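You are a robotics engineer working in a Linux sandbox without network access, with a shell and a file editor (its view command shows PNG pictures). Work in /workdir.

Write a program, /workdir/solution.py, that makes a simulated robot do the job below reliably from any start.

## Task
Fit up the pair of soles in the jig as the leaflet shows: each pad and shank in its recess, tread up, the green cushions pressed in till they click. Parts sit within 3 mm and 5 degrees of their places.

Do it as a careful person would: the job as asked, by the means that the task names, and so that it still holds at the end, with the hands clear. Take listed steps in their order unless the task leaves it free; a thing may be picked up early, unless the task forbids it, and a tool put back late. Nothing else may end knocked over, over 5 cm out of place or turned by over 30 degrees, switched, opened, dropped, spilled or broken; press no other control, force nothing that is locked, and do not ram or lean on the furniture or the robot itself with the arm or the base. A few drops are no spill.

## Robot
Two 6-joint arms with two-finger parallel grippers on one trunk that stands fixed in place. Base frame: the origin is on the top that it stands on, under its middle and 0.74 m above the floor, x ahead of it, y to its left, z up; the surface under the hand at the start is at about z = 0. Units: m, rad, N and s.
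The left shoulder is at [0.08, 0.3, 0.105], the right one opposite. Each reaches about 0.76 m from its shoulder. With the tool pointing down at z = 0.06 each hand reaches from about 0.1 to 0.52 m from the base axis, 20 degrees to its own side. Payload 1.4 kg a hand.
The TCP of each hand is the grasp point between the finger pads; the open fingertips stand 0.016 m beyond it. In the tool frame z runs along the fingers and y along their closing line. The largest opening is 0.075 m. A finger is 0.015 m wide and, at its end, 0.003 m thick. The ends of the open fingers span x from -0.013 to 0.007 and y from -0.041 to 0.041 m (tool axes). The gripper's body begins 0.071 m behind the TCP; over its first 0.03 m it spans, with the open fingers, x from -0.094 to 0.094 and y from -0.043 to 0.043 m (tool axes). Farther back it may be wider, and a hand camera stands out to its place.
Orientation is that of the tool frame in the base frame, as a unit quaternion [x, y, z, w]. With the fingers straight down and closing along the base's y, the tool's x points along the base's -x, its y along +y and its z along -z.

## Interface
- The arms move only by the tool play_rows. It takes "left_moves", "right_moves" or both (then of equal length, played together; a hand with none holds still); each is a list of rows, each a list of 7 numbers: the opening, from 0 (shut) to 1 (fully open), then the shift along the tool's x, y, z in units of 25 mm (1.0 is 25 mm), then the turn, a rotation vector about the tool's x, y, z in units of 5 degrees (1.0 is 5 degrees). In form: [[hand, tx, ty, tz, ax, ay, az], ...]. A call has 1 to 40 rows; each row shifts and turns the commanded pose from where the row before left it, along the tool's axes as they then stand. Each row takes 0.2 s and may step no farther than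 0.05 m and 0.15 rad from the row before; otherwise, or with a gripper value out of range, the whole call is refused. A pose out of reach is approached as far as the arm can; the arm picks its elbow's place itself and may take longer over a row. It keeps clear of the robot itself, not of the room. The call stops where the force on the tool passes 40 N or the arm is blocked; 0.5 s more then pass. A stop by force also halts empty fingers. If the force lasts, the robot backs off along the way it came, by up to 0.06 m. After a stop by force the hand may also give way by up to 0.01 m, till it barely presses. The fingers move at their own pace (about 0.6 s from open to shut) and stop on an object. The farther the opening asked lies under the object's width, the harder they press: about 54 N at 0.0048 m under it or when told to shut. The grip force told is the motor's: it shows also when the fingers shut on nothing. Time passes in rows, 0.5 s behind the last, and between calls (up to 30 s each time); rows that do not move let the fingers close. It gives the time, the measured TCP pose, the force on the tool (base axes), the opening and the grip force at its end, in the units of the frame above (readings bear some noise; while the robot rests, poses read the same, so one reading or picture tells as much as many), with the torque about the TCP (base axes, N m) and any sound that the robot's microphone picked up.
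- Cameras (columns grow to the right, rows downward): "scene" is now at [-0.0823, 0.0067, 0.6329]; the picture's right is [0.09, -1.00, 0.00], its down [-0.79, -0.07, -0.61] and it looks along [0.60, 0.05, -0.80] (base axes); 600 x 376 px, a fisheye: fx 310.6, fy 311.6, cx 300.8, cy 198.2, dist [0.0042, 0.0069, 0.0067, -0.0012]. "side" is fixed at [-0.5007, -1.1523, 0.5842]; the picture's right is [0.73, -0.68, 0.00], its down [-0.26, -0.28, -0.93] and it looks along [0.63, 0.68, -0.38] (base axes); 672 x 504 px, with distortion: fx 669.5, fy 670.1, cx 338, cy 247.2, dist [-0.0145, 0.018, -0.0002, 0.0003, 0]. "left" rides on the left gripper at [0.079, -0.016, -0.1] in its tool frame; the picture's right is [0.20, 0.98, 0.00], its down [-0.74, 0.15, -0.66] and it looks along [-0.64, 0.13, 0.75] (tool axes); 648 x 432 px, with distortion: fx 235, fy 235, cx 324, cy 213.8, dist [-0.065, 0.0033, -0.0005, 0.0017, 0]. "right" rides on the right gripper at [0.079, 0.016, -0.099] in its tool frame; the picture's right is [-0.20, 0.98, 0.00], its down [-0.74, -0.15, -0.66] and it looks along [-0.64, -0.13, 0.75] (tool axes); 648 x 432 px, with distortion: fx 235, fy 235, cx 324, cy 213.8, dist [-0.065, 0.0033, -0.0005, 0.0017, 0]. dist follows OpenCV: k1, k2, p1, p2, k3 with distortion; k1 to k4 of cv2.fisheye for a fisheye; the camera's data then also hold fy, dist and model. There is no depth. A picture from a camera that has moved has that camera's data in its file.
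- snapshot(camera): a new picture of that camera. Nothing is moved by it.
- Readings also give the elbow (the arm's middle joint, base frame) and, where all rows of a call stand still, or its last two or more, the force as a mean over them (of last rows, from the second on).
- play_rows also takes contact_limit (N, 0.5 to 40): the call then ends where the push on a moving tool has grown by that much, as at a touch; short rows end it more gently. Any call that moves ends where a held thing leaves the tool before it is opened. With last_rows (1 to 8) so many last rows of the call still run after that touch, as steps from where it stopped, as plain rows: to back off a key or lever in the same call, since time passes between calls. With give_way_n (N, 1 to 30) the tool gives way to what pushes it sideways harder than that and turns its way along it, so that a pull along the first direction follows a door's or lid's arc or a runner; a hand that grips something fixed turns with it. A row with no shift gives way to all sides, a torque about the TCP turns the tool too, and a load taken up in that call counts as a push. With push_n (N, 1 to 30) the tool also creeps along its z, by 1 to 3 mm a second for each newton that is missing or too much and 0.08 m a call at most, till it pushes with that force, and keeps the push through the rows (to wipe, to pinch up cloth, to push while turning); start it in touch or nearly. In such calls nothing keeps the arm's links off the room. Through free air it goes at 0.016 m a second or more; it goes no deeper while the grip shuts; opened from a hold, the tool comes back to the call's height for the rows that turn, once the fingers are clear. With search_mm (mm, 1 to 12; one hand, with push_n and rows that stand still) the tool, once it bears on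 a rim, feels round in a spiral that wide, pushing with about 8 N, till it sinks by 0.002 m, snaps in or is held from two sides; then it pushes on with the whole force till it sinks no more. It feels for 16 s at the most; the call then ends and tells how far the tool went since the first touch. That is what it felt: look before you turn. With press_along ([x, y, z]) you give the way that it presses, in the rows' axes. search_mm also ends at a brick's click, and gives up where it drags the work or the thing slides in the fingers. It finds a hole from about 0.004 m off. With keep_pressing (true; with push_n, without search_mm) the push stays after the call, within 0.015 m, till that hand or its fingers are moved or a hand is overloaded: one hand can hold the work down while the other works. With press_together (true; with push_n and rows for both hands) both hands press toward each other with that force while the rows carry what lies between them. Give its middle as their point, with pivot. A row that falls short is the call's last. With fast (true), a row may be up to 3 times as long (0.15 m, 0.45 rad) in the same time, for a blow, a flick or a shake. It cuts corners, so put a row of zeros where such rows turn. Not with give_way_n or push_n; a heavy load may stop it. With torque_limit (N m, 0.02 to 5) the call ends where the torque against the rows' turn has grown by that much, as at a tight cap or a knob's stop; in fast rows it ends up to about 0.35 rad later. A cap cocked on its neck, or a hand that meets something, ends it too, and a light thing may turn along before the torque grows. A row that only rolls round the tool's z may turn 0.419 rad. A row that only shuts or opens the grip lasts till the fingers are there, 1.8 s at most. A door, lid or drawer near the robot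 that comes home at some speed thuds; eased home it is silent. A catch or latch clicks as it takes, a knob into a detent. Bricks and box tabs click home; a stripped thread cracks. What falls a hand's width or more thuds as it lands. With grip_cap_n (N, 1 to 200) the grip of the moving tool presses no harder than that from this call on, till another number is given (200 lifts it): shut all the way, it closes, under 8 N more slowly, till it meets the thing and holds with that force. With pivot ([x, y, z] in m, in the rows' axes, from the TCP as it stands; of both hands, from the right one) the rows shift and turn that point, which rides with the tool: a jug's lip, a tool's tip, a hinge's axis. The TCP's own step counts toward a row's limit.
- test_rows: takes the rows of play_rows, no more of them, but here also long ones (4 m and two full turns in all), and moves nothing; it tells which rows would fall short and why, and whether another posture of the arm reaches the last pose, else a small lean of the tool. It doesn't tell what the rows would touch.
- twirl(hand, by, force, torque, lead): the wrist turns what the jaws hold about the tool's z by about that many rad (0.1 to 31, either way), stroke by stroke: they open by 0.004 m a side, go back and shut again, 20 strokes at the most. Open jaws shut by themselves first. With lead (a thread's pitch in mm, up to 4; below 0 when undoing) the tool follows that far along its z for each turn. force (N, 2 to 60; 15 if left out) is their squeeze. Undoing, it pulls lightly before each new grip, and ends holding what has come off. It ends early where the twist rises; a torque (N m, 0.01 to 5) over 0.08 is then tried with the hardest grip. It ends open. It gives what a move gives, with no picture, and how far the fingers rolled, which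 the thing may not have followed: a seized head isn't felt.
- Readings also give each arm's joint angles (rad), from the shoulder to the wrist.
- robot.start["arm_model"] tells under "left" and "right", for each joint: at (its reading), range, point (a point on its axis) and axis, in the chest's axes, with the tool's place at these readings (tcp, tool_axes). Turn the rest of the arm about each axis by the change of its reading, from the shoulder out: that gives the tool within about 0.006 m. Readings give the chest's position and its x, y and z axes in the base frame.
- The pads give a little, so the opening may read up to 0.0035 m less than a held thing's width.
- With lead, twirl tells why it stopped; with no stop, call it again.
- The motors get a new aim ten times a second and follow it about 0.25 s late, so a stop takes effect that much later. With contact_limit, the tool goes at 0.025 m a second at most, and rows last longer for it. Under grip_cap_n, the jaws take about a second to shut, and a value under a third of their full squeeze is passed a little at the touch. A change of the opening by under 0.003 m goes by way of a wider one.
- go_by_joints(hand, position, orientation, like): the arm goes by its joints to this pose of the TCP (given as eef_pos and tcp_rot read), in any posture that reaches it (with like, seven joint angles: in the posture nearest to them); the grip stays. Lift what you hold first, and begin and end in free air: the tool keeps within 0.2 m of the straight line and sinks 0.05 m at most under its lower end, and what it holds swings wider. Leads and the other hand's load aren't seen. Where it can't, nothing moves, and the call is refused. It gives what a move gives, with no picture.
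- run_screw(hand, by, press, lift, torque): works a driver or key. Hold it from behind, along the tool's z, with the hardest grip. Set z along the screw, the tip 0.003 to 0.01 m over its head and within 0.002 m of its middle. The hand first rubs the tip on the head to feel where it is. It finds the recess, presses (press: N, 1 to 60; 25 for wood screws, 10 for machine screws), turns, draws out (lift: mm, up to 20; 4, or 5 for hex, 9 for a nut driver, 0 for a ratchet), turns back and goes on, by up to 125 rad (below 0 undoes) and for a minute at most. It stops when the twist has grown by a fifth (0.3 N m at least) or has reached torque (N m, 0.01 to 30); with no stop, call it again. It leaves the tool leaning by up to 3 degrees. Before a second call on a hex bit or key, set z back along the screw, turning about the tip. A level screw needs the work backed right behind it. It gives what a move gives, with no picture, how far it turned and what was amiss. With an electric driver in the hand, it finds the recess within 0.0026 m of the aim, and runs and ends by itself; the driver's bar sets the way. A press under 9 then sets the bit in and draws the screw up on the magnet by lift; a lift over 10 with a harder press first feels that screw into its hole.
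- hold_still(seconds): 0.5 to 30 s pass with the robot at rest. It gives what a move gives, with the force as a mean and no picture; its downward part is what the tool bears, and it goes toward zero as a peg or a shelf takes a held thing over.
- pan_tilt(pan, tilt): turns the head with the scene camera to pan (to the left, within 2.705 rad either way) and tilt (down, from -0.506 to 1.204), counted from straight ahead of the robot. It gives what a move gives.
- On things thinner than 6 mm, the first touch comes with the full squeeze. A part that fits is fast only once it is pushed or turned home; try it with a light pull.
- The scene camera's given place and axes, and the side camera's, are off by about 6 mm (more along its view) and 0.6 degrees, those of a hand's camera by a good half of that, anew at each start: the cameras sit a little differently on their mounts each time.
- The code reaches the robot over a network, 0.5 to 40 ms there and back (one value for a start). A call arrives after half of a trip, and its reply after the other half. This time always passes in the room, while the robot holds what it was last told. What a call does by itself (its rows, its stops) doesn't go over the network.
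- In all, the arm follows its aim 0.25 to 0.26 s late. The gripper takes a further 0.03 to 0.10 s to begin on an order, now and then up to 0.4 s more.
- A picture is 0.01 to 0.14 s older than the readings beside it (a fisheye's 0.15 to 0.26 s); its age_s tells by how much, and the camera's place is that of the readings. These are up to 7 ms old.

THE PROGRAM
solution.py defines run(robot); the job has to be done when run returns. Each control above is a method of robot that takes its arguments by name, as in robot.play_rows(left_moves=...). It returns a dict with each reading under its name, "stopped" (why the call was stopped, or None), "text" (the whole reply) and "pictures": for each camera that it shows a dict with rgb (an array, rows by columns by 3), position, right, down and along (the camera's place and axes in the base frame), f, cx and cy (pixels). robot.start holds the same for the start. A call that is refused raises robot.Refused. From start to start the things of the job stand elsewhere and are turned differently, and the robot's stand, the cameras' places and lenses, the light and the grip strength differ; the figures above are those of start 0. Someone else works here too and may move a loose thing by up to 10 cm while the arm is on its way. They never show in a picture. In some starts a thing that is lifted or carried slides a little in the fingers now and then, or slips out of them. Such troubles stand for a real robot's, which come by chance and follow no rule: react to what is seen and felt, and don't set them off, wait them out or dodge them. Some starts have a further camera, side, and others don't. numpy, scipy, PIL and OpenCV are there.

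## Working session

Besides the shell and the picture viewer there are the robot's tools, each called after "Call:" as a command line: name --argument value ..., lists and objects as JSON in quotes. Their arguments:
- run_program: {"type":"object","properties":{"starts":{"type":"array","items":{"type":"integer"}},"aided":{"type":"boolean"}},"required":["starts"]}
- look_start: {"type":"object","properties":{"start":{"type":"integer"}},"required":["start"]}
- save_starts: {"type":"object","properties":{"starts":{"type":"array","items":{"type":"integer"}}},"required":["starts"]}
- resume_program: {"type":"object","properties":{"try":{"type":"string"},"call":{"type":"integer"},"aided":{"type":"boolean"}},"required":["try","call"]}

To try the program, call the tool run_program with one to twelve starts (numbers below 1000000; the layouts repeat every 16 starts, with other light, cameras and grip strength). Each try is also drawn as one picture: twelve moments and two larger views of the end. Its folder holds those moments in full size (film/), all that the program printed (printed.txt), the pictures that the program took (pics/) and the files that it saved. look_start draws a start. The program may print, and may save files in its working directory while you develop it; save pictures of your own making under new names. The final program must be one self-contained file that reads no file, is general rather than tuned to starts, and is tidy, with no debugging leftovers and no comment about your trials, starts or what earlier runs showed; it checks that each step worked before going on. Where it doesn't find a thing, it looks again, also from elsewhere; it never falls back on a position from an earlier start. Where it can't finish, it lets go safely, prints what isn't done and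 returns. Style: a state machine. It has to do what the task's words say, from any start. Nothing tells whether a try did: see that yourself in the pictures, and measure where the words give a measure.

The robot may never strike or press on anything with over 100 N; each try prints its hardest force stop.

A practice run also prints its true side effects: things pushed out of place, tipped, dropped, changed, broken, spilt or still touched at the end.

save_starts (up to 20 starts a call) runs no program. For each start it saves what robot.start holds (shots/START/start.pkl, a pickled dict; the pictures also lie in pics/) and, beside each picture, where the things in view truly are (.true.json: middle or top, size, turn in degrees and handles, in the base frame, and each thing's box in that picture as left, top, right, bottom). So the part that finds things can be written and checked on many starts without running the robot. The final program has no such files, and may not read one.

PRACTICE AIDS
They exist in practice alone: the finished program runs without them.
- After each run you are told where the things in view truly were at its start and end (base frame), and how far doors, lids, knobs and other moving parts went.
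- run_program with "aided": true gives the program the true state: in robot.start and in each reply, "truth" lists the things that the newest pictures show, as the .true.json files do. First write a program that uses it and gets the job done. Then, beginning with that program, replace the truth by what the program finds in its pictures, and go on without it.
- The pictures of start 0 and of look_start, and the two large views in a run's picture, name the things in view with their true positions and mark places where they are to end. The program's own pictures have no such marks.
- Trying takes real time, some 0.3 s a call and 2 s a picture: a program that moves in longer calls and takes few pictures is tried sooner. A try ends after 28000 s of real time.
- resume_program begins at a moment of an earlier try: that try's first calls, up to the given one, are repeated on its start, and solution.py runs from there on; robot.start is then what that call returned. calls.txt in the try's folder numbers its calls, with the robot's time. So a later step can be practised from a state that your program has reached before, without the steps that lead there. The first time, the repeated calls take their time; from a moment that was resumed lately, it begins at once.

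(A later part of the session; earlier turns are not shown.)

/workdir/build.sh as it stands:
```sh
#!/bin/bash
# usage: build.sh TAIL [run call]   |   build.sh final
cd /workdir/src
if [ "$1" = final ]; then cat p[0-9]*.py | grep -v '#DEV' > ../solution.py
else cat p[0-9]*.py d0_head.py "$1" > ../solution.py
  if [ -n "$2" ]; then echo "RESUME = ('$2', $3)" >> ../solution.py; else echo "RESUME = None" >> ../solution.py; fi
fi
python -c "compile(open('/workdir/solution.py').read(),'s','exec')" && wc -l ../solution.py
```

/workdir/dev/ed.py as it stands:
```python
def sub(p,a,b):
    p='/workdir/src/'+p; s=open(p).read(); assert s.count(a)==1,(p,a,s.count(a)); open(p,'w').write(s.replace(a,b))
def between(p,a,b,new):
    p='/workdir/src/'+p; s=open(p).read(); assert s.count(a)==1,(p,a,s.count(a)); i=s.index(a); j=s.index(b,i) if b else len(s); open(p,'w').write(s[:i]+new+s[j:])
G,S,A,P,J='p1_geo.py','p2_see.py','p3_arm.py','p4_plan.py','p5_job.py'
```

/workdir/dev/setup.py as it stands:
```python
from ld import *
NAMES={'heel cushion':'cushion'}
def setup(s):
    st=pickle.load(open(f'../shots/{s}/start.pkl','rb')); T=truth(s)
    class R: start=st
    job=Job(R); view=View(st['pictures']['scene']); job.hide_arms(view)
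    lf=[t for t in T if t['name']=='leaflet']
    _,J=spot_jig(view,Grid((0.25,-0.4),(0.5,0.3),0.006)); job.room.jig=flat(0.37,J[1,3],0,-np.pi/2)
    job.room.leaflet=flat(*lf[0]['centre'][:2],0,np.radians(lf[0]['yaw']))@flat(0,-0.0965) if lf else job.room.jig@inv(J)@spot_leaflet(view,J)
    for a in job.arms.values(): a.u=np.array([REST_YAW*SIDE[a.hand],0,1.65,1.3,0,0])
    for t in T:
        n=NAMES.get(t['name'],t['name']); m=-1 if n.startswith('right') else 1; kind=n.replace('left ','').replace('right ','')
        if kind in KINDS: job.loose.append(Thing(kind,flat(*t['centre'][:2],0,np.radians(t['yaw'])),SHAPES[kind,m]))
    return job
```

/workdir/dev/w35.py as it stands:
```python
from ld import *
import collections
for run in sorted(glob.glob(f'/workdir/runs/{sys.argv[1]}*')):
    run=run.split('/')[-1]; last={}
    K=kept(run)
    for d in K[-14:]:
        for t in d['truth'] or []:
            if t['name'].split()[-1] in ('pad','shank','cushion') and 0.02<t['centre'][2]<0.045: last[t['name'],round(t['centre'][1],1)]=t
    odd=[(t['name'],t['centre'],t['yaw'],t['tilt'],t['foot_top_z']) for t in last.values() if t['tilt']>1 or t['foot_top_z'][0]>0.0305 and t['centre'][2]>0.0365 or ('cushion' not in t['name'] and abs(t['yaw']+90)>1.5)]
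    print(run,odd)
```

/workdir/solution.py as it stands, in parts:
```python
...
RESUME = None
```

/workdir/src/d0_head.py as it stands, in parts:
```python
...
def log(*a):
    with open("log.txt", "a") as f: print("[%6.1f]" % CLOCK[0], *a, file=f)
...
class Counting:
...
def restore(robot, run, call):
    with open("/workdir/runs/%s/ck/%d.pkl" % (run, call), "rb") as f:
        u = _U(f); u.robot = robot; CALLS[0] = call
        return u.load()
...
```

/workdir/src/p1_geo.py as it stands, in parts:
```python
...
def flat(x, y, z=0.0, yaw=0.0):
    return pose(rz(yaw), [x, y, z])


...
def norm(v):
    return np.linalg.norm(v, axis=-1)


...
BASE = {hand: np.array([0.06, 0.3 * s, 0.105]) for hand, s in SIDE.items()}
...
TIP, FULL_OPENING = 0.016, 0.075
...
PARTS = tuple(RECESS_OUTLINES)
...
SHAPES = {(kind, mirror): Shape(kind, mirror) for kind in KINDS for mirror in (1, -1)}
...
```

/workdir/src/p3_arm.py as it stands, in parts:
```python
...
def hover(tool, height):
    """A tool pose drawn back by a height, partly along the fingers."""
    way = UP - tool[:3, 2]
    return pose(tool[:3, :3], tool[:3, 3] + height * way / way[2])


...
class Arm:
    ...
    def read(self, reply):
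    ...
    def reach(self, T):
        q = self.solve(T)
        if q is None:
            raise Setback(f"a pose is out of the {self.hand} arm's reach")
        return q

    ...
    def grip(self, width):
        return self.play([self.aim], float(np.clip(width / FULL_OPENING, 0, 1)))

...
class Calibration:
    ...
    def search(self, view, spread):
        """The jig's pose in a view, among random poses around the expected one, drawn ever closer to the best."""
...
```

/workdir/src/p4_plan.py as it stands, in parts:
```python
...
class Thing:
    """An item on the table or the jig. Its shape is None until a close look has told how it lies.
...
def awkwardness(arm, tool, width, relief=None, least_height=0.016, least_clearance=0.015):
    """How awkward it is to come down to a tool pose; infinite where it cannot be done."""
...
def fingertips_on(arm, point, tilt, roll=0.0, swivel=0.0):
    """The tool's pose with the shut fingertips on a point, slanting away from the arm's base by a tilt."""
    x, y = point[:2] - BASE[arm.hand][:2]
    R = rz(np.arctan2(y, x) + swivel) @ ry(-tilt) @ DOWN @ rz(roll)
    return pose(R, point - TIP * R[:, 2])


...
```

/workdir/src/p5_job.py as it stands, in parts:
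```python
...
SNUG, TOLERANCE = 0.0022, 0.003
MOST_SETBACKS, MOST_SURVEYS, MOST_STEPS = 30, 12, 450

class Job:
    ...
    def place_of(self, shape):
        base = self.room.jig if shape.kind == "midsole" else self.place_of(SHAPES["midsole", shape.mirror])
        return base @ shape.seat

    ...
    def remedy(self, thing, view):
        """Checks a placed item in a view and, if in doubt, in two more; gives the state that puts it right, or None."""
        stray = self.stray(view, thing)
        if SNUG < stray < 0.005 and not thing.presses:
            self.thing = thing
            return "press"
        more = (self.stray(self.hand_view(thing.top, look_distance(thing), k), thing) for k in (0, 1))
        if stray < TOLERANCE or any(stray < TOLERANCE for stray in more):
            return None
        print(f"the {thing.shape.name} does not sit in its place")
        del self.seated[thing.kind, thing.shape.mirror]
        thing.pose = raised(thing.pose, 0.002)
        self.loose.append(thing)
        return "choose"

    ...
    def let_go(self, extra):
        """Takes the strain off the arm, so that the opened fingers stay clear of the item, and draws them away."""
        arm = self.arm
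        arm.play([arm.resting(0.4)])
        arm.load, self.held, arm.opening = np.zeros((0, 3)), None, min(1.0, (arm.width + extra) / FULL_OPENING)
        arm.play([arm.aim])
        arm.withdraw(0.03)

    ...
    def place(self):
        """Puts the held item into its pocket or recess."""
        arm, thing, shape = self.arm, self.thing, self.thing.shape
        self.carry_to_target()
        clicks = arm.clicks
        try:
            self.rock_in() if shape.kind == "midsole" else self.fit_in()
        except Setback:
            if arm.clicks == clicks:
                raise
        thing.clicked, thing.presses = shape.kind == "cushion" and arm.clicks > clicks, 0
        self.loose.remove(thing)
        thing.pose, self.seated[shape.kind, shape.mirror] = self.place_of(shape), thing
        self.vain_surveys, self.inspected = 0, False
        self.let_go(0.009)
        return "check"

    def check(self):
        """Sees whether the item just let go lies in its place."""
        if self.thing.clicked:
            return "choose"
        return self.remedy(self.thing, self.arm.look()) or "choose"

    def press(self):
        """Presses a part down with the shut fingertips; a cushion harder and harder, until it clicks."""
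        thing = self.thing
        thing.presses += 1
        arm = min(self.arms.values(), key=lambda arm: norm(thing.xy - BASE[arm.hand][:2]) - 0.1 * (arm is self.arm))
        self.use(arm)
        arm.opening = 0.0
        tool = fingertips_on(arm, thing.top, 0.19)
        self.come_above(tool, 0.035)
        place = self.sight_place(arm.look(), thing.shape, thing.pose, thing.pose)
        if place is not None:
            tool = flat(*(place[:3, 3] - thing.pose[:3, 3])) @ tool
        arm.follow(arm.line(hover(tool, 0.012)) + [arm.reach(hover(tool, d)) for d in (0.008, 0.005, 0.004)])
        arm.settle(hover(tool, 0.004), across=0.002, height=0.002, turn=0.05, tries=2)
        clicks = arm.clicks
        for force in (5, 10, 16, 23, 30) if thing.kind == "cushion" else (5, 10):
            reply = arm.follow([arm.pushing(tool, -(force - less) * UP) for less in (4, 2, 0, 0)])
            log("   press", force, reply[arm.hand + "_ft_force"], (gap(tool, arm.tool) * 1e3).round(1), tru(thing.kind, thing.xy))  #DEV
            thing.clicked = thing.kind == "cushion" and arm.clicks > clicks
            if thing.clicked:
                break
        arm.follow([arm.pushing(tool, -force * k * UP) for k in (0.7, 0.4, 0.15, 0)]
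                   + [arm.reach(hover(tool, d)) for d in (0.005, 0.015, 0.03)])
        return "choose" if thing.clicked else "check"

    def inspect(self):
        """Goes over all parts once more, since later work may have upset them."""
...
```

Call:
run_program --starts '[116,119,120,122,125,129,117,124,128,131]' --aided true

```text
start 116: the program ran to its end; ended at 1196 s after 920 calls; force stops 0; side effects: none; picture: runs/032_start116/film.png
truly, at the start (base frame, m): right midsole middle [0.37, -0.076, 0.012], turned -88.0 degrees; heel pad middle [0.407, -0.642, 0.006], turned 137.0 degrees; shank middle [0.594, 0.148, 0.005], turned -47.0 degrees; right outer pad middle [0.151, -0.62, 0.006], turned -77.0 degrees; right inner pad middle [0.297, 0.216, 0.006], turned -168.0 degrees; right toe pad middle [0.352, 0.121, 0.006], turned 175.0 degrees; left midsole middle [0.16, -0.471, 0.012], turned 99.0 degrees; heel pad middle [0.434, 0.044, 0.006], turned 10.0 degrees; shank middle [0.379, -0.77, 0.005], turned -48.0 degrees; left outer pad middle [0.466, 0.208, 0.006], turned -57.0 degrees; left inner pad middle [0.648, -0.659, 0.006], turned 28.0 degrees; left toe pad middle [0.28, -0.803, 0.006], turned 87.0 degrees; heel cushion middle [0.14, -0.147, 0.005], turned -82.0 degrees; heel cushion middle [0.257, -0.623, 0.005], turned -165.0 degrees; leaflet middle [0.656, -0.154, 0.133], turned -88.0 degrees
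truly, at the end (base frame, m): right midsole middle [0.37, -0.215, 0.022], turned -91.0 degrees; heel pad middle [0.264, -0.329, 0.036], turned -88.0 degrees; shank middle [0.356, -0.208, 0.035], turned -92.0 degrees; right outer pad middle [0.416, -0.191, 0.036], turned -90.0 degrees; right inner pad middle [0.426, -0.239, 0.036], turned -91.0 degrees; right toe pad middle [0.472, -0.218, 0.036], turned -91.0 degrees; left midsole middle [0.371, -0.326, 0.022], turned -90.0 degrees; heel pad middle [0.264, -0.211, 0.036], turned -90.0 degrees; shank middle [0.357, -0.334, 0.035], turned -90.0 degrees; left outer pad middle [0.417, -0.35, 0.036], turned -90.0 degrees; left inner pad middle [0.428, -0.303, 0.036], turned -90.0 degrees; left toe pad middle [0.474, -0.325, 0.036], turned -90.0 degrees; heel cushion middle [0.31, -0.212, 0.035], turned -84.0 degrees; heel cushion middle [0.311, -0.329, 0.035], turned -166.0 degrees
both soles are fitted up

start 119: the program ran to its end; ended at 1028 s after 802 calls; force stops 0; side effects: none; picture: runs/032_start119/film.png
truly, at the start (base frame, m): right midsole middle [0.38, -0.076, 0.012], turned -91.0 degrees; heel pad middle [0.167, -0.531, 0.006], turned -26.0 degrees; shank middle [0.508, 0.041, 0.005], turned 97.0 degrees; right outer pad middle [0.295, -0.709, 0.006], turned -115.0 degrees; right inner pad middle [0.346, 0.158, 0.006], turned 109.0 degrees; right toe pad middle [0.577, 0.056, 0.006], turned 79.0 degrees; left midsole middle [0.385, -0.483, 0.012], turned -87.0 degrees; heel pad middle [0.112, 0.012, 0.006], turned -79.0 degrees; shank middle [0.318, -0.603, 0.005], turned -169.0 degrees; left outer pad middle [0.202, 0.075, 0.006], turned 152.0 degrees; left inner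 pad middle [0.466, -0.641, 0.006], turned 88.0 degrees; left toe pad middle [0.307, -0.796, 0.006], turned -52.0 degrees; heel cushion middle [0.437, 0.079, 0.005], turned 116.0 degrees; heel cushion middle [0.208, -0.644, 0.005], turned 86.0 degrees; leaflet middle [0.655, -0.275, 0.133], turned -89.0 degrees
truly, at the end (base frame, m): right midsole middle [0.369, -0.215, 0.022], turned -90.0 degrees; heel pad middle [0.263, -0.328, 0.036], turned -91.0 degrees; shank middle [0.357, -0.208, 0.035], turned -91.0 degrees; right outer pad middle [0.415, -0.191, 0.036], turned -91.0 degrees; right inner pad middle [0.426, -0.239, 0.036], turned -91.0 degrees; right toe pad middle [0.472, -0.217, 0.036], turned -89.0 degrees; left midsole middle [0.369, -0.325, 0.022], turned -89.0 degrees; heel pad middle [0.263, -0.213, 0.036], turned -89.0 degrees; shank middle [0.356, -0.332, 0.035], turned -89.0 degrees; left outer pad middle [0.415, -0.349, 0.036], turned -91.0 degrees; left inner pad middle [0.426, -0.3, 0.036], turned -90.0 degrees; left toe pad middle [0.472, -0.322, 0.036], turned -91.0 degrees; heel cushion middle [0.309, -0.213, 0.035], turned 125.0 degrees; heel cushion middle [0.309, -0.328, 0.035], turned 86.0 degrees
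both soles are fitted up

start 120: the program ran to its end; ended at 1220 s after 950 calls; force stops 0; side effects: none; picture: runs/032_start120/film.png
truly, at the start (base frame, m): right midsole middle [0.377, 0.269, 0.012], turned -87.0 degrees; heel pad middle [0.408, -0.366, 0.006], turned -158.0 degrees; shank middle [0.31, 0.367, 0.005], turned 124.0 degrees; right outer pad middle [0.196, -0.375, 0.006], turned -101.0 degrees; right inner pad middle [0.292, 0.461, 0.006], turned -27.0 degrees; right toe pad middle [0.133, 0.217, 0.006], turned 98.0 degrees; left midsole middle [0.33, -0.15, 0.012], turned 95.0 degrees; heel pad middle [0.551, 0.416, 0.006], turned 68.0 degrees; shank middle [0.553, -0.257, 0.005], turned 102.0 degrees; left outer pad middle [0.409, 0.45, 0.006], turned -89.0 degrees; left inner pad middle [0.313, -0.293, 0.006], turned -133.0 degrees; left toe pad middle [0.459, -0.267, 0.006], turned 138.0 degrees; heel cushion middle [0.548, 0.331, 0.005], turned -103.0 degrees; heel cushion middle [0.543, -0.338, 0.005], turned -118.0 degrees; leaflet middle [0.653, 0.016, 0.133], turned -90.0 degrees
truly, at the end (base frame, m): right midsole middle [0.37, 0.085, 0.022], turned -90.0 degrees; heel pad middle [0.264, -0.029, 0.036], turned -90.0 degrees; shank middle [0.357, 0.092, 0.035], turned -90.0 degrees; right outer pad middle [0.417, 0.109, 0.036], turned -90.0 degrees; right inner pad middle [0.427, 0.061, 0.036], turned -89.0 degrees; right toe pad middle [0.472, 0.083, 0.036], turned -91.0 degrees; left midsole middle [0.37, -0.027, 0.022], turned -90.0 degrees; heel pad middle [0.264, 0.088, 0.036], turned -91.0 degrees; shank middle [0.357, -0.033, 0.035], turned -90.0 degrees; left outer pad middle [0.416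, -0.051, 0.036], turned -90.0 degrees; left inner pad middle [0.427, -0.003, 0.036], turned -90.0 degrees; left toe pad middle [0.472, -0.025, 0.036], turned -90.0 degrees; heel cushion middle [0.31, 0.088, 0.035], turned -106.0 degrees; heel cushion middle [0.31, -0.029, 0.035], turned -119.0 degrees; heel clamp plate middle [0.185, -0.88, 0.015], turned -90.0 degrees; plate rest middle [0.255, -0.88, 0.006], turned -90.0 degrees
fetch: no free path for the left arm
fetch: no free path for the left arm
fetch: no free path for the left arm
both soles are fitted up

start 122: the program ran to its end; ended at 1176 s after 914 calls; force stops 0; side effects: none; picture: runs/032_start122/film.png
truly, at the start (base frame, m): right midsole middle [0.374, 0.128, 0.012], turned -85.0 degrees; heel pad middle [0.288, -0.399, 0.006], turned 148.0 degrees; shank middle [0.273, 0.28, 0.005], turned -55.0 degrees; right outer pad middle [0.189, -0.347, 0.006], turned -123.0 degrees; right inner pad middle [0.366, 0.287, 0.006], turned -7.0 degrees; right toe pad middle [0.636, 0.183, 0.006], turned -73.0 degrees; left midsole middle [0.405, -0.267, 0.012], turned 79.0 degrees; heel pad middle [0.53, 0.375, 0.006], turned -112.0 degrees; shank middle [0.404, -0.424, 0.005], turned 100.0 degrees; left outer pad middle [0.14, 0.129, 0.006], turned 63.0 degrees; left inner pad middle [0.502, -0.411, 0.006], turned -5.0 degrees; left toe pad middle [0.377, -0.56, 0.006], turned 99.0 degrees; heel cushion middle [0.179, 0.232, 0.005], turned 47.0 degrees; heel cushion middle [0.107, -0.431, 0.005], turned -105.0 degrees; leaflet middle [0.658, -0.187, 0.133], turned -91.0 degrees
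truly, at the end (base frame, m): right midsole middle [0.369, -0.015, 0.022], turned -90.0 degrees; heel pad middle [0.263, -0.129, 0.036], turned -89.0 degrees; shank middle [0.356, -0.008, 0.035], turned -90.0 degrees; right outer pad middle [0.415, 0.009, 0.036], turned -91.0 degrees; right inner pad middle [0.427, -0.039, 0.036], turned -91.0 degrees; right toe pad middle [0.471, -0.017, 0.036], turned -91.0 degrees; left midsole middle [0.369, -0.125, 0.022], turned -89.0 degrees; heel pad middle [0.262, -0.012, 0.036], turned -91.0 degrees; shank middle [0.357, -0.131, 0.035], turned -90.0 degrees; left outer pad middle [0.415, -0.149, 0.036], turned -90.0 degrees; left inner pad middle [0.426, -0.101, 0.036], turned -90.0 degrees; left toe pad middle [0.471, -0.122, 0.036], turned -90.0 degrees; heel cushion middle [0.309, -0.012, 0.035], turned 47.0 degrees; heel cushion middle [0.309, -0.128, 0.035], turned -114.0 degrees; heel clamp plate middle [0.185, -0.98, 0.015], turned -90.0 degrees
pick: the right arm would come too near to the robot
pick: the right arm would come too near to the robot
pick: the right arm would come too near to the robot
pick: the right arm would come too near to the robot
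pick: the right arm would come too near to the robot
pick: the right arm would come too near to the robot
pick: the right arm would come too near to the robot
press: a pose is out of the left arm's reach
both soles are fitted up

start 125: the program ran to its end; ended at 1221 s after 889 calls; force stops 0; side effects: none; picture: runs/032_start125/film.png
truly, at the start (base frame, m): right midsole middle [0.37, 0.124, 0.012], turned -88.0 degrees; heel pad middle [0.36, -0.524, 0.006], turned -17.0 degrees; shank middle [0.621, 0.238, 0.005], turned -61.0 degrees; right outer pad middle [0.206, -0.478, 0.006], turned -112.0 degrees; right inner pad middle [0.116, 0.194, 0.006], turned -105.0 degrees; right toe pad middle [0.367, 0.453, 0.006], turned 114.0 degrees; left midsole middle [0.343, -0.285, 0.012], turned -102.0 degrees; heel pad middle [0.301, 0.303, 0.006], turned 66.0 degrees; shank middle [0.261, -0.404, 0.005], turned -168.0 degrees; left outer pad middle [0.463, 0.225, 0.006], turned -44.0 degrees; left inner pad middle [0.621, -0.412, 0.006], turned 98.0 degrees; left toe pad middle [0.364, -0.427, 0.006], turned -10.0 degrees; heel cushion middle [0.485, 0.316, 0.005], turned 23.0 degrees; heel cushion middle [0.459, -0.467, 0.005], turned -174.0 degrees; leaflet middle [0.645, -0.039, 0.133], turned -91.0 degrees
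truly, at the end (base frame, m): right midsole middle [0.369, -0.015, 0.022], turned -90.0 degrees; heel pad middle [0.262, -0.128, 0.036], turned -90.0 degrees; shank middle [0.356, -0.008, 0.035], turned -91.0 degrees; right outer pad middle [0.415, 0.009, 0.036], turned -92.0 degrees; right inner pad middle [0.426, -0.039, 0.036], turned -91.0 degrees; right toe pad middle [0.472, -0.018, 0.036], turned -90.0 degrees; left midsole middle [0.369, -0.125, 0.022], turned -90.0 degrees; heel pad middle [0.262, -0.012, 0.036], turned -92.0 degrees; shank middle [0.356, -0.131, 0.035], turned -90.0 degrees; left outer pad middle [0.415, -0.15, 0.036], turned -90.0 degrees; left inner pad middle [0.426, -0.1, 0.036], turned -90.0 degrees; left toe pad middle [0.472, -0.123, 0.036], turned -90.0 degrees; heel cushion middle [0.309, -0.012, 0.035], turned 22.0 degrees; heel cushion middle [0.309, -0.128, 0.035], turned -176.0 degrees; heel clamp plate middle [0.185, -0.98, 0.015], turned -90.0 degrees
pick: the fingers missed the shank
pick: the right arm would come too near to the robot
both soles are fitted up

start 129: the program ran to its end; ended at 1176 s after 882 calls; force stops 0; side effects: none; picture: runs/032_start129/film.png
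truly, at the start (base frame, m): right midsole middle [0.37, 0.224, 0.012], turned -88.0 degrees; heel pad middle [0.17, -0.208, 0.006], turned 118.0 degrees; shank middle [0.426, 0.547, 0.005], turned -90.0 degrees; right outer pad middle [0.266, -0.386, 0.006], turned -106.0 degrees; right inner pad middle [0.15, 0.262, 0.006], turned -119.0 degrees; right toe pad middle [0.132, 0.062, 0.006], turned 14.0 degrees; left midsole middle [0.352, -0.206, 0.012], turned -91.0 degrees; heel pad middle [0.379, 0.346, 0.006], turned 100.0 degrees; shank middle [0.345, -0.446, 0.005], turned 67.0 degrees; left outer pad middle [0.526, 0.341, 0.006], turned -135.0 degrees; left inner pad middle [0.494, -0.31, 0.006], turned 67.0 degrees; left toe pad middle [0.148, -0.077, 0.006], turned -63.0 degrees; heel cushion middle [0.525, 0.408, 0.005], turned 5.0 degrees; heel cushion middle [0.241, -0.31, 0.005], turned 19.0 degrees; leaflet middle [0.644, 0.004, 0.133], turned -91.0 degrees
truly, at the end (base frame, m): right midsole middle [0.369, 0.085, 0.022], turned -90.0 degrees; heel pad middle [0.262, -0.027, 0.036], turned -90.0 degrees; shank middle [0.356, 0.092, 0.035], turned -90.0 degrees; right outer pad middle [0.415, 0.11, 0.036], turned -90.0 degrees; right inner pad middle [0.426, 0.061, 0.036], turned -91.0 degrees; right toe pad middle [0.471, 0.084, 0.036], turned -90.0 degrees; left midsole middle [0.369, -0.025, 0.022], turned -90.0 degrees; heel pad middle [0.262, 0.088, 0.036], turned -92.0 degrees; shank middle [0.356, -0.031, 0.035], turned -90.0 degrees; left outer pad middle [0.414, -0.05, 0.036], turned -90.0 degrees; left inner pad middle [0.426, -0.001, 0.036], turned -90.0 degrees; left toe pad middle [0.472, -0.024, 0.036], turned -91.0 degrees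; heel cushion middle [0.309, 0.088, 0.035], turned 7.0 degrees; heel cushion middle [0.309, -0.027, 0.035], turned 19.0 degrees; heel clamp plate middle [0.185, -0.88, 0.015], turned -90.0 degrees; plate rest middle [0.255, -0.88, 0.006], turned -90.0 degrees
pick: the left arm would come too near to the robot
pick: the left arm would come too near to the robot
pick: the left arm would come too near to the robot
fetch: the left arm would come too near to the robot
fetch: the left arm would come too near to the robot
both soles are fitted up

start 117: the program ran to its end; ended at 1051 s after 818 calls; force stops 0; side effects: none; picture: runs/032_start117/film.png
truly, at the start (base frame, m): right midsole middle [0.37, 0.124, 0.012], turned -88.0 degrees; heel pad middle [0.25, -0.371, 0.006], turned -45.0 degrees; shank middle [0.286, 0.268, 0.005], turned 80.0 degrees; right outer pad middle [0.404, -0.423, 0.006], turned -93.0 degrees; right inner pad middle [0.367, 0.243, 0.006], turned 9.0 degrees; right toe pad middle [0.172, 0.248, 0.006], turned -113.0 degrees; left midsole middle [0.37, -0.264, 0.012], turned -92.0 degrees; heel pad middle [0.481, 0.432, 0.006], turned 84.0 degrees; shank middle [0.202, -0.452, 0.005], turned 75.0 degrees; left outer pad middle [0.442, 0.272, 0.006], turned 62.0 degrees; left inner pad middle [0.526, -0.422, 0.006], turned 44.0 degrees; left toe pad middle [0.429, -0.519, 0.006], turned -23.0 degrees; heel cushion middle [0.294, 0.395, 0.005], turned 78.0 degrees; heel cushion middle [0.361, -0.353, 0.005], turned -47.0 degrees; leaflet middle [0.66, -0.107, 0.133], turned -91.0 degrees
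truly, at the end (base frame, m): right midsole middle [0.369, -0.015, 0.022], turned -90.0 degrees; heel pad middle [0.265, -0.128, 0.036], turned -89.0 degrees; shank middle [0.356, -0.008, 0.035], turned -90.0 degrees; right outer pad middle [0.415, 0.009, 0.036], turned -91.0 degrees; right inner pad middle [0.426, -0.039, 0.036], turned -90.0 degrees; right toe pad middle [0.472, -0.017, 0.036], turned -90.0 degrees; left midsole middle [0.371, -0.125, 0.022], turned -90.0 degrees; heel pad middle [0.262, -0.013, 0.036], turned -91.0 degrees; shank middle [0.359, -0.132, 0.035], turned -90.0 degrees; left outer pad middle [0.417, -0.149, 0.036], turned -91.0 degrees; left inner pad middle [0.428, -0.102, 0.036], turned -90.0 degrees; left toe pad middle [0.473, -0.124, 0.036], turned -91.0 degrees; heel cushion middle [0.309, -0.012, 0.035], turned 76.0 degrees; heel cushion middle [0.311, -0.128, 0.035], turned -47.0 degrees; heel clamp plate middle [0.185, -0.98, 0.015], turned -90.0 degrees
press: a pose is out of the left arm's reach
both soles are fitted up

start 124: the program ran to its end; ended at 1190 s after 904 calls; force stops 0; side effects: none; picture: runs/032_start124/film.png
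truly, at the start (base frame, m): right midsole middle [0.287, -0.056, 0.012], turned -85.0 degrees; heel pad middle [0.447, -0.792, 0.006], turned -164.0 degrees; shank middle [0.381, 0.167, 0.005], turned 57.0 degrees; right outer pad middle [0.16, -0.576, 0.006], turned -117.0 degrees; right inner pad middle [0.223, 0.15, 0.006], turned 133.0 degrees; right toe pad middle [0.222, 0.059, 0.006], turned 144.0 degrees; left midsole middle [0.366, -0.472, 0.012], turned -90.0 degrees; heel pad middle [0.404, 0.067, 0.006], turned -10.0 degrees; shank middle [0.637, -0.709, 0.005], turned -64.0 degrees; left outer pad middle [0.539, 0.072, 0.006], turned -137.0 degrees; left inner pad middle [0.423, -0.587, 0.006], turned 39.0 degrees; left toe pad middle [0.217, -0.749, 0.006], turned 19.0 degrees; heel cushion middle [0.379, 0.231, 0.005], turned 18.0 degrees; heel cushion middle [0.549, -0.592, 0.005], turned 8.0 degrees
truly, at the end (base frame, m): right midsole middle [0.37, -0.216, 0.022], turned -90.0 degrees; heel pad middle [0.262, -0.327, 0.036], turned -91.0 degrees; shank middle [0.357, -0.209, 0.035], turned -91.0 degrees; right outer pad middle [0.416, -0.191, 0.036], turned -91.0 degrees; right inner pad middle [0.427, -0.239, 0.036], turned -90.0 degrees; right toe pad middle [0.473, -0.217, 0.036], turned -90.0 degrees; left midsole middle [0.369, -0.325, 0.022], turned -90.0 degrees; heel pad middle [0.264, -0.213, 0.036], turned -89.0 degrees; shank middle [0.356, -0.332, 0.035], turned -90.0 degrees; left outer pad middle [0.414, -0.35, 0.036], turned -90.0 degrees; left inner pad middle [0.426, -0.301, 0.036], turned -91.0 degrees; left toe pad middle [0.471, -0.323, 0.036], turned -91.0 degrees; heel cushion middle [0.31, -0.213, 0.035], turned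 67.0 degrees; heel cushion middle [0.309, -0.328, 0.035], turned -4.0 degrees
pick: the fingers missed the outer pad
both soles are fitted up

start 128: the program ran to its end; ended at 1142 s after 856 calls; force stops 0; side effects: none; picture: runs/032_start128/film.png
truly, at the start (base frame, m): right midsole middle [0.369, 0.136, 0.012], turned -177.0 degrees; heel pad middle [0.179, -0.332, 0.006], turned -90.0 degrees; shank middle [0.523, 0.164, 0.005], turned 130.0 degrees; right outer pad middle [0.334, -0.609, 0.006], turned -73.0 degrees; right inner pad middle [0.228, 0.125, 0.006], turned 170.0 degrees; right toe pad middle [0.115, 0.182, 0.006], turned 68.0 degrees; left midsole middle [0.389, -0.371, 0.012], turned -97.0 degrees; heel pad middle [0.41, 0.355, 0.006], turned -52.0 degrees; shank middle [0.274, -0.677, 0.005], turned -118.0 degrees; left outer pad middle [0.537, 0.033, 0.006], turned 100.0 degrees; left inner pad middle [0.586, -0.507, 0.006], turned -89.0 degrees; left toe pad middle [0.43, -0.593, 0.006], turned -52.0 degrees; heel cushion middle [0.527, 0.288, 0.005], turned -132.0 degrees; heel cushion middle [0.315, -0.535, 0.005], turned 5.0 degrees; leaflet middle [0.658, -0.227, 0.133], turned -90.0 degrees
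truly, at the end (base frame, m): right midsole middle [0.369, -0.115, 0.022], turned -90.0 degrees; heel pad middle [0.264, -0.229, 0.036], turned -91.0 degrees; shank middle [0.356, -0.108, 0.035], turned -91.0 degrees; right outer pad middle [0.416, -0.091, 0.036], turned -91.0 degrees; right inner pad middle [0.426, -0.139, 0.036], turned -91.0 degrees; right toe pad middle [0.472, -0.117, 0.036], turned -91.0 degrees; left midsole middle [0.371, -0.225, 0.022], turned -90.0 degrees; heel pad middle [0.262, -0.112, 0.036], turned -91.0 degrees; shank middle [0.358, -0.232, 0.035], turned -90.0 degrees; left outer pad middle [0.418, -0.249, 0.036], turned -90.0 degrees; left inner pad middle [0.428, -0.202, 0.036], turned -90.0 degrees; left toe pad middle [0.473, -0.223, 0.036], turned -90.0 degrees; heel cushion middle [0.309, -0.112, 0.035], turned -131.0 degrees; heel cushion middle [0.311, -0.228, 0.035], turned 5.0 degrees
both soles are fitted up

start 131: the program ran to its end; ended at 1093 s after 815 calls; force stops 0; side effects: none; picture: runs/032_start131/film.png
truly, at the start (base frame, m): right midsole middle [0.275, 0.311, 0.012], turned -93.0 degrees; heel pad middle [0.429, -0.356, 0.006], turned -14.0 degrees; shank middle [0.219, 0.65, 0.005], turned 151.0 degrees; right outer pad middle [0.263, -0.175, 0.006], turned -132.0 degrees; right inner pad middle [0.495, 0.406, 0.006], turned 57.0 degrees; right toe pad middle [0.379, 0.6, 0.006], turned -113.0 degrees; left midsole middle [0.235, -0.047, 0.012], turned -86.0 degrees; heel pad middle [0.258, 0.529, 0.006], turned 132.0 degrees; shank middle [0.413, -0.05, 0.005], turned -61.0 degrees; left outer pad middle [0.681, 0.458, 0.006], turned 83.0 degrees; left inner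 pad middle [0.395, -0.255, 0.006], turned 134.0 degrees; left toe pad middle [0.526, -0.224, 0.006], turned 142.0 degrees; heel cushion middle [0.308, 0.442, 0.005], turned -169.0 degrees; heel cushion middle [0.522, -0.094, 0.005], turned 29.0 degrees
truly, at the end (base frame, m): right midsole middle [0.371, 0.186, 0.022], turned -90.0 degrees; heel pad middle [0.263, 0.073, 0.036], turned -91.0 degrees; shank middle [0.358, 0.192, 0.035], turned -91.0 degrees; right outer pad middle [0.417, 0.21, 0.036], turned -90.0 degrees; right inner pad middle [0.429, 0.161, 0.036], turned -90.0 degrees; right toe pad middle [0.474, 0.184, 0.036], turned -91.0 degrees; left midsole middle [0.369, 0.075, 0.022], turned -90.0 degrees; heel pad middle [0.265, 0.188, 0.036], turned -91.0 degrees; shank middle [0.357, 0.069, 0.035], turned -90.0 degrees; left outer pad middle [0.415, 0.051, 0.036], turned -90.0 degrees; left inner pad middle [0.427, 0.099, 0.037], turned -90.0 degrees; left toe pad middle [0.472, 0.077, 0.036], turned -90.0 degrees; heel cushion middle [0.311, 0.188, 0.035], turned -171.0 degrees; heel cushion middle [0.309, 0.073, 0.035], turned 26.0 degrees; heel clamp plate middle [0.185, -0.78, 0.015], turned -90.0 degrees; plate rest middle [0.255, -0.78, 0.006], turned -90.0 degrees
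both soles are fitted up
```

```bash
cd /workdir/runs; for r in 032_start122 032_start117; do echo == $r; grep -B7 -A8 "SETBACK press" $r/log.txt | cut -c1-190; done; echo; grep -c "in step refused" 032*/log.txt; grep -h "in step refused" 032*/log.txt | cut -c1-220 | head -5
```

```text
== 032_start122
[ 956.8]    place 0.83 0.45 [-0.1  0.8  0.8 -0.2 -1.   5.3]
[ 956.8] TRIAL right inner pad [  0.1   0.7   0.9   4.   -0.2 -12.2] ([0.427, -0.039, 0.037], -91.0, 0, [0.031, 0.042])
[ 960.0] CK 739 check right inner pad
[ 960.0]    pic 117 check
[ 960.0]    place 0.86 0.6 [ 1.1 -1.   0.5  0.2 -0.5 -4.3]
[ 960.0]    sits right inner pad 2.6 1.0 ([0.427, -0.039, 0.036], -91.0, 0, [0.03, 0.041])
[ 960.0] CK 740 press right inner pad
[ 960.0] SETBACK press a pose is out of the left arm's reach
[ 960.0] CK 740 recover right inner pad
[ 961.0] CK 742 choose right inner pad
[ 961.0] CK 742 find heel pad
[ 965.4]    in step [ 0. -1.  0. -1.  0.  2.]
[ 965.4]    pic 118 find
[ 965.4]    match left heel pad 0.88 1.0 [ 0.5295  0.3752 -0.    ] -112.9 [   -9.1    -0.8    -0.     -0.     -0.  -1971.1]
[ 965.4] CK 746 plan left heel pad
[ 965.4] plan right heel pad ('left', np.float64(-20.0), False, array([0.3 , 0.12]))
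== 032_start117
[ 545.0]    place 0.85 0.54 [ 1.2 -1.4  0.   0.5  0.2 -7.3]
[ 545.0] TRIAL right inner pad [ 0.2  0.1  0.2  0.1 -2.9 -6.6] ([0.427, -0.04, 0.036], -90.0, 0, [0.03, 0.041])
[ 548.2] CK 408 check right inner pad
[ 548.2]    pic 76 check
[ 548.2]    place 0.89 0.68 [ 1.1 -0.9  0.1  1.2 -0.3 -0. ]
[ 548.2]    sits right inner pad 2.3 1.0 ([0.427, -0.039, 0.036], -90.0, 0, [0.03, 0.041])
[ 548.2] CK 409 press right inner pad
[ 548.2] SETBACK press a pose is out of the left arm's reach
[ 548.2] CK 409 recover right inner pad
[ 549.1] CK 411 choose right inner pad
[ 549.1] CK 411 find left outer pad
[ 553.0]    in step [ 3.  0. -0.  3.  0.  3.]
[ 553.0]    pic 77 find
[ 553.0]    match left outer pad 0.96 1.0 [0.4407 0.2718 0.    ] 62.9 [-1.   0.9  0.   0.  -0.   6.2]
[ 553.0] CK 415 plan left outer pad
[ 553.0] plan left outer pad ('left', np.float64(0.0), False, array([0.3, 0.1]))

032_start116/log.txt:0
032_start117/log.txt:0
032_start119/log.txt:0
032_start120/log.txt:0
032_start122/log.txt:1
032_start124/log.txt:0
032_start125/log.txt:0
032_start128/log.txt:0
032_start129/log.txt:0
032_start131/log.txt:0
[ 444.3]    in step refused it found no way there; nothing moved
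```

```bash
cd /workdir/runs; python - <<'E'
import glob,re,numpy as np
for f in sorted(glob.glob('032*/log.txt')):
    V=[np.array(list(map(float,re.search(r'in step \[(.*)\]',l)[1].split()))) for l in open(f) if 'in step [' in l]
    m=np.array([np.abs(v).max() for v in V]); print(f[4:12],len(m),np.percentile(m,[50,80,90]).round(),np.sort(m)[-6:])
E
grep -h "CK .* press" 032*/log.txt | awk '{print $(NF-1),$NF}' | sort | uniq -c; python ../dev/w35.py 032 | cut -c1-330
```

```text
start116 95 [ 5.  8. 10.] [11. 11. 11. 12. 14. 16.]
start117 83 [4. 7. 7.] [ 8.  9.  9. 10. 10. 16.]
start119 81 [4. 6. 7.] [7. 7. 8. 9. 9. 9.]
start120 94 [4. 6. 7.] [8. 9. 9. 9. 9. 9.]
start122 100 [4. 6. 7.] [ 9.  9.  9. 10. 11. 12.]
start124 93 [5. 7. 8.] [ 9. 10. 10. 11. 12. 13.]
start125 94 [5. 7. 9.] [ 9.  9.  9.  9. 10. 10.]
start128 90 [4. 6. 7.] [10. 10. 11. 11. 12. 14.]
start129 97 [4. 6. 7.] [ 7.  9.  9. 10. 10. 10.]
start131 83 [5. 6. 9.] [ 9. 10. 11. 13. 16. 21.]
      3 inner pad
      3 left cushion
      5 right cushion
032_start116 [('heel pad', [0.264, -0.329, 0.036], -88.0, 0, [0.03, 0.041]), ('shank', [0.356, -0.208, 0.035], -92.0, 0, [0.03, 0.04]), ('right inner pad', [0.298, 0.217, 0.036], -167.0, 0, [0.031, 0.042]), ('right inner pad', [0.297, 0.063, 0.035], 139.0, 1, [0.029, 0.041])]
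032_start117 [('left toe pad', [0.316, -0.353, 0.036], 101.0, 0, [0.03, 0.042]), ('heel pad', [0.482, 0.432, 0.037], 84.0, 1, [0.031, 0.043])]
032_start119 [('left toe pad', [0.307, -0.792, 0.041], -52.0, 1, [0.034, 0.047]), ('left toe pad', [0.298, -0.578, 0.036], -41.0, 0, [0.031, 0.042])]
032_start120 [('right toe pad', [0.277, 0.273, 0.036], 59.0, 0, [0.03, 0.042])]
032_start122 [('right outer pad', [0.277, -0.262, 0.036], -100.0, 0, [0.03, 0.041])]
032_start124 [('heel pad', [0.428, -0.693, 0.04], -155.0, 1, [0.034, 0.046]), ('heel pad', [0.296, -0.437, 0.035], -21.0, 0, [0.03, 0.041])]
032_start125 [('right outer pad', [0.415, 0.009, 0.036], -92.0, 0, [0.03, 0.041]), ('heel pad', [0.303, 0.303, 0.036], 66.0, 0, [0.031, 0.042]), ('heel pad', [0.262, -0.012, 0.036], -92.0, 0, [0.03, 0.041]), ('right toe pad', [0.372, 0.451, 0.036], 114.0, 0, [0.031, 0.042])]
032_start128 [('right toe pad', [0.298, 0.021, 0.035], 100.0, 0, [0.03, 0.041]), ('heel pad', [0.408, 0.357, 0.034], -52.0, 0, [0.029, 0.04])]
032_start129 [('heel pad', [0.262, 0.088, 0.036], -92.0, 0, [0.03, 0.041]), ('right inner pad', [0.182, 0.218, 0.037], -111.0, 0, [0.031, 0.043])]
032_start131 [('left inner pad', [0.427, 0.099, 0.037], -90.0, 3, [0.03, 0.043]), ('right toe pad', [0.378, 0.601, 0.034], -113.0, 0, [0.028, 0.04]), ('right toe pad', [0.306, 0.443, 0.036], -159.0, 1, [0.03, 0.042])]
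```

```bash
cd /workdir/runs; grep -n "left inner" 032_start131/log.txt | cut -c1-170; cd ../dev; cat w20.py; python w20.py 032_start131 "left inner pad" 60 200 | awk '!s[$3$4$5$6$7$8$9$10]++' | tail -12
```

```text
502:[ 798.0]    match left inner pad 0.98 1.0 [ 0.3966 -0.2549 -0.    ] 134.1 [   0.     0.4   -0.    -0.     0.  2340.1]
503:[ 798.0] CK 576 plan left inner pad
504:[ 798.0] plan left inner pad ('right', np.float64(0.0), False, array([ 0.3 , -0.08]))
505:[ 798.0] CK 576 pick left inner pad
508:[ 805.9]    match left inner pad 0.92 1.0 [ 0.3975 -0.2552 -0.    ] 134.0 [-0.9 -0.5 -0.   0.  -0.  -0.7]
514:[ 811.3] CK 587 set_down left inner pad
517:[ 824.6] CK 598 find left inner pad
520:[ 828.4]    match left inner pad 0.94 1.0 [ 0.2976 -0.0826  0.    ] -120.2 [ 0.9 -0.2  0.  -0.   0.  -9.7]
521:[ 828.4] CK 604 plan left inner pad
522:[ 828.4] plan left inner pad ('left', np.float64(0.0), True, array([0.4273, 0.0978]))
523:[ 828.4] CK 604 pick left inner pad
527:[ 844.5]    match left inner pad 0.87 1.0 [ 0.2977 -0.0834  0.    ] -120.2 [ 0.6  0.5  0.  -0.  -0.   0.9]
533:[ 849.9] CK 620 place left inner pad
540:[ 869.4] TRIAL left inner pad [-0.5 -0.1  0.6 -5.   6.4 -2.8] ([0.426, 0.099, 0.037], -90.0, 0, [0.032, 0.043])
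541:[ 872.7] CK 636 check left inner pad
544:[ 872.7]    sits left inner pad 1.8 1.0 ([0.427, 0.099, 0.037], -90.0, 3, [0.03, 0.044])
545:[ 872.7] CK 637 choose left inner pad
695:[1085.1]    sits left inner pad 1.6 1.0 ([0.427, 0.099, 0.037], -90.0, 3, [0.03, 0.043])
from ld import *
run=glob.glob(f'/workdir/runs/{sys.argv[1]}*')[0].split('/')[-1]
K=kept(run); last=None
for i,d in enumerate(K):
    T=[(t['name'],t['centre'],t['yaw'],t['tilt']) for t in d['truth'] or [] if sys.argv[2] in t['name']]
    if T and T!=last and i>=int(sys.argv[3]) and i<=int(sys.argv[4]): print(i,round(d['clock']),T)
    last=T
102 811 [('left inner pad', [0.397, -0.255, 0.035], 133.0, 0)]
103 828 [('left inner pad', [0.297, -0.082, 0.006], -120.0, 0)]
105 850 [('left inner pad', [0.297, -0.082, 0.037], -120.0, 0)]
106 856 [('left inner pad', [0.428, 0.097, 0.057], -90.0, 1)]
107 869 [('left inner pad', [0.426, 0.099, 0.037], -90.0, 0)]
108 873 [('left inner pad', [0.427, 0.099, 0.037], -90.0, 3)]
```

```bash
cd /workdir/dev; python - <<'E'
from ed import *
sub(J,'''        tool = fingertips_on(arm, thing.top, 0.19)
''','''        tool = min((fingertips_on(arm, thing.top, tilt) for tilt in (0.19, 0.35, 0.5)),
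                   key=lambda T: awkwardness(arm, T, 0.0) - 3 * T[2, 2])
''')
sub(J,'''        self.let_go(0.009)
        return "check"
''','''        self.let_go(0.009)
        return "check" if shape.kind == "midsole" or thing.clicked else "press"
''')
sub(J,'''        if SNUG < stray < 0.005 and not thing.presses:''','''        if SNUG < stray < 0.005 and thing.presses < 2:''')
sub(J,'''                   + [arm.reach(hover(tool, d)) for d in (0.005, 0.015, 0.03)])
        return "choose" if thing.clicked else "check"
''','''                   + [arm.reach(hover(tool, d)) for d in (0.005, 0.015, 0.03)])
        arm.grip(FULL_OPENING)
        return "check"
''')
sub(J,'MOST_SETBACKS, MOST_SURVEYS, MOST_STEPS = 30, 12, 450','MOST_SETBACKS, MOST_SURVEYS, MOST_STEPS = 40, 12, 550')
E
cat > w37.py <<'E'
from setup import *
import ld
ld.log=lambda *a:None
job=setup(0)
for jy in (-0.27,-0.17,-0.07,0.03,0.13):
    job.room.jig=flat(0.37,jy,0,-np.pi/2); job.room.leaflet=job.room.jig@flat(0,0.18)
    out=[]
    for kind in PARTS:
        for m in (1,-1):
            t=Thing(kind,job.place_of(SHAPES[kind,m]),SHAPES[kind,m])
            for cur in job.arms.values():
                arm=min(job.arms.values(), key=lambda arm: norm(t.xy - BASE[arm.hand][:2]) - 0.1 * (arm is cur))
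                c=[awkwardness(arm,T,0.0)-3*T[2,2]+3 for T in (fingertips_on(arm,t.top,tilt) for tilt in (0.19,0.35,0.5))]
                out.append((round(min(c),1),int(np.argmin(c))))
    print(jy,max(out),[o[1] for o in out])
E
python w37.py
cat > ../src/e13.py <<'E'
def run(robot):
    robot = Counting(robot)
    job, state = restore(robot, *RESUME)
    state = job.press()
    print(state, job.check())
    print(open("log.txt").read())
E
cd ..; ./build.sh e13.py 032_start131 636
```

```text
-0.27 (np.float64(6.8), 0) [2, 2, 2, 2, 2, 2, 2, 2, 2, 2, 2, 2, 2, 2, 2, 2, 2, 2, 2, 2, 0, 0, 0, 0]
-0.17 (np.float64(6.3), 0) [2, 2, 2, 2, 2, 2, 2, 2, 2, 2, 2, 2, 2, 2, 2, 2, 2, 2, 2, 2, 0, 0, 2, 2]
-0.07 (np.float64(5.8), 2) [2, 2, 2, 2, 2, 2, 2, 2, 2, 2, 2, 2, 2, 2, 2, 2, 2, 2, 2, 2, 2, 2, 2, 2]
0.03 (np.float64(6.3), 2) [2, 2, 2, 2, 2, 2, 2, 2, 2, 2, 2, 2, 2, 2, 2, 2, 2, 2, 2, 2, 2, 2, 2, 2]
0.13 (np.float64(6.2), 2) [2, 2, 2, 2, 2, 2, 2, 2, 2, 2, 2, 2, 2, 2, 2, 2, 2, 2, 2, 2, 2, 2, 0, 0]
2216 ../solution.py
```

Call:
resume_program --try "032_start131" --call 636 --aided true

```text
start 131: the program ran to its end; ended at 887 s after 12 calls; force stops 0; side effects: none; picture: runs/033_start131/film.png
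truly, at the start (base frame, m): right midsole middle [0.275, 0.311, 0.012], turned -93.0 degrees; heel pad middle [0.429, -0.356, 0.006], turned -14.0 degrees; shank middle [0.219, 0.65, 0.005], turned 151.0 degrees; right outer pad middle [0.263, -0.175, 0.006], turned -132.0 degrees; right inner pad middle [0.495, 0.406, 0.006], turned 57.0 degrees; right toe pad middle [0.379, 0.6, 0.006], turned -113.0 degrees; left midsole middle [0.235, -0.047, 0.012], turned -86.0 degrees; heel pad middle [0.258, 0.529, 0.006], turned 132.0 degrees; shank middle [0.413, -0.05, 0.005], turned -61.0 degrees; left outer pad middle [0.681, 0.458, 0.006], turned 83.0 degrees; left inner pad middle [0.395, -0.255, 0.006], turned 134.0 degrees; left toe pad middle [0.526, -0.224, 0.006], turned 142.0 degrees; heel cushion middle [0.308, 0.442, 0.005], turned -169.0 degrees; heel cushion middle [0.522, -0.094, 0.005], turned 29.0 degrees
truly, at the end (base frame, m): right midsole middle [0.371, 0.185, 0.022], turned -90.0 degrees; heel pad middle [0.429, -0.356, 0.006], turned -14.0 degrees; shank middle [0.358, 0.192, 0.035], turned -91.0 degrees; right outer pad middle [0.417, 0.21, 0.036], turned -90.0 degrees; right inner pad middle [0.428, 0.161, 0.036], turned -90.0 degrees; right toe pad middle [0.379, 0.6, 0.006], turned -113.0 degrees; left midsole middle [0.37, 0.076, 0.022], turned -90.0 degrees; heel pad middle [0.258, 0.529, 0.006], turned 132.0 degrees; shank middle [0.357, 0.069, 0.035], turned -90.0 degrees; left outer pad middle [0.415, 0.051, 0.036], turned -90.0 degrees; left inner pad middle [0.427, 0.099, 0.036], turned -90.0 degrees; left toe pad middle [0.473, 0.077, 0.036], turned -90.0 degrees; heel cushion middle [0.311, 0.188, 0.035], turned -170.0 degrees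; heel cushion middle [0.31, 0.073, 0.035], turned 26.0 degrees; leaflet middle [0.664, 0.13, 0.133], turned -90.0 degrees; heel clamp plate middle [0.185, -0.78, 0.015], turned -90.0 degrees
check press
[ 877.7]    in step [ -0.  -2.   6. -10.  -4.  10.]
[ 878.5]    pic 0 
[ 878.5]    place 0.98 0.29 [-1.3 -0.4  0.4  0.4  0.   4.2]
[ 880.2]    settle [-0.3  0.7  0.1  0.4  1.7  7. ]
[ 881.5]    press 5 [-2.2, 2.9, 6.3] [ 0.3 -0.2 -3.6  1.6  4.7  4.5] ([0.427, 0.099, 0.036], -90.0, 3, [0.029, 0.044])
[ 882.9]    press 10 [1.5, 0.2, 10.7] [ 1.5 -0.1 -2.7 -5.9  8.7 -3.5] ([0.427, 0.099, 0.035], -90.0, 0, [0.03, 0.041])
[ 886.5]    pic 1 
[ 886.5]    place 0.97 0.3 [-1.1  0.1  0.7  0.4 -0.   2.5]
[ 886.5]    sits left inner pad 3.9 1.0 ([0.427, 0.099, 0.036], -90.0, 0, [0.03, 0.041])
```

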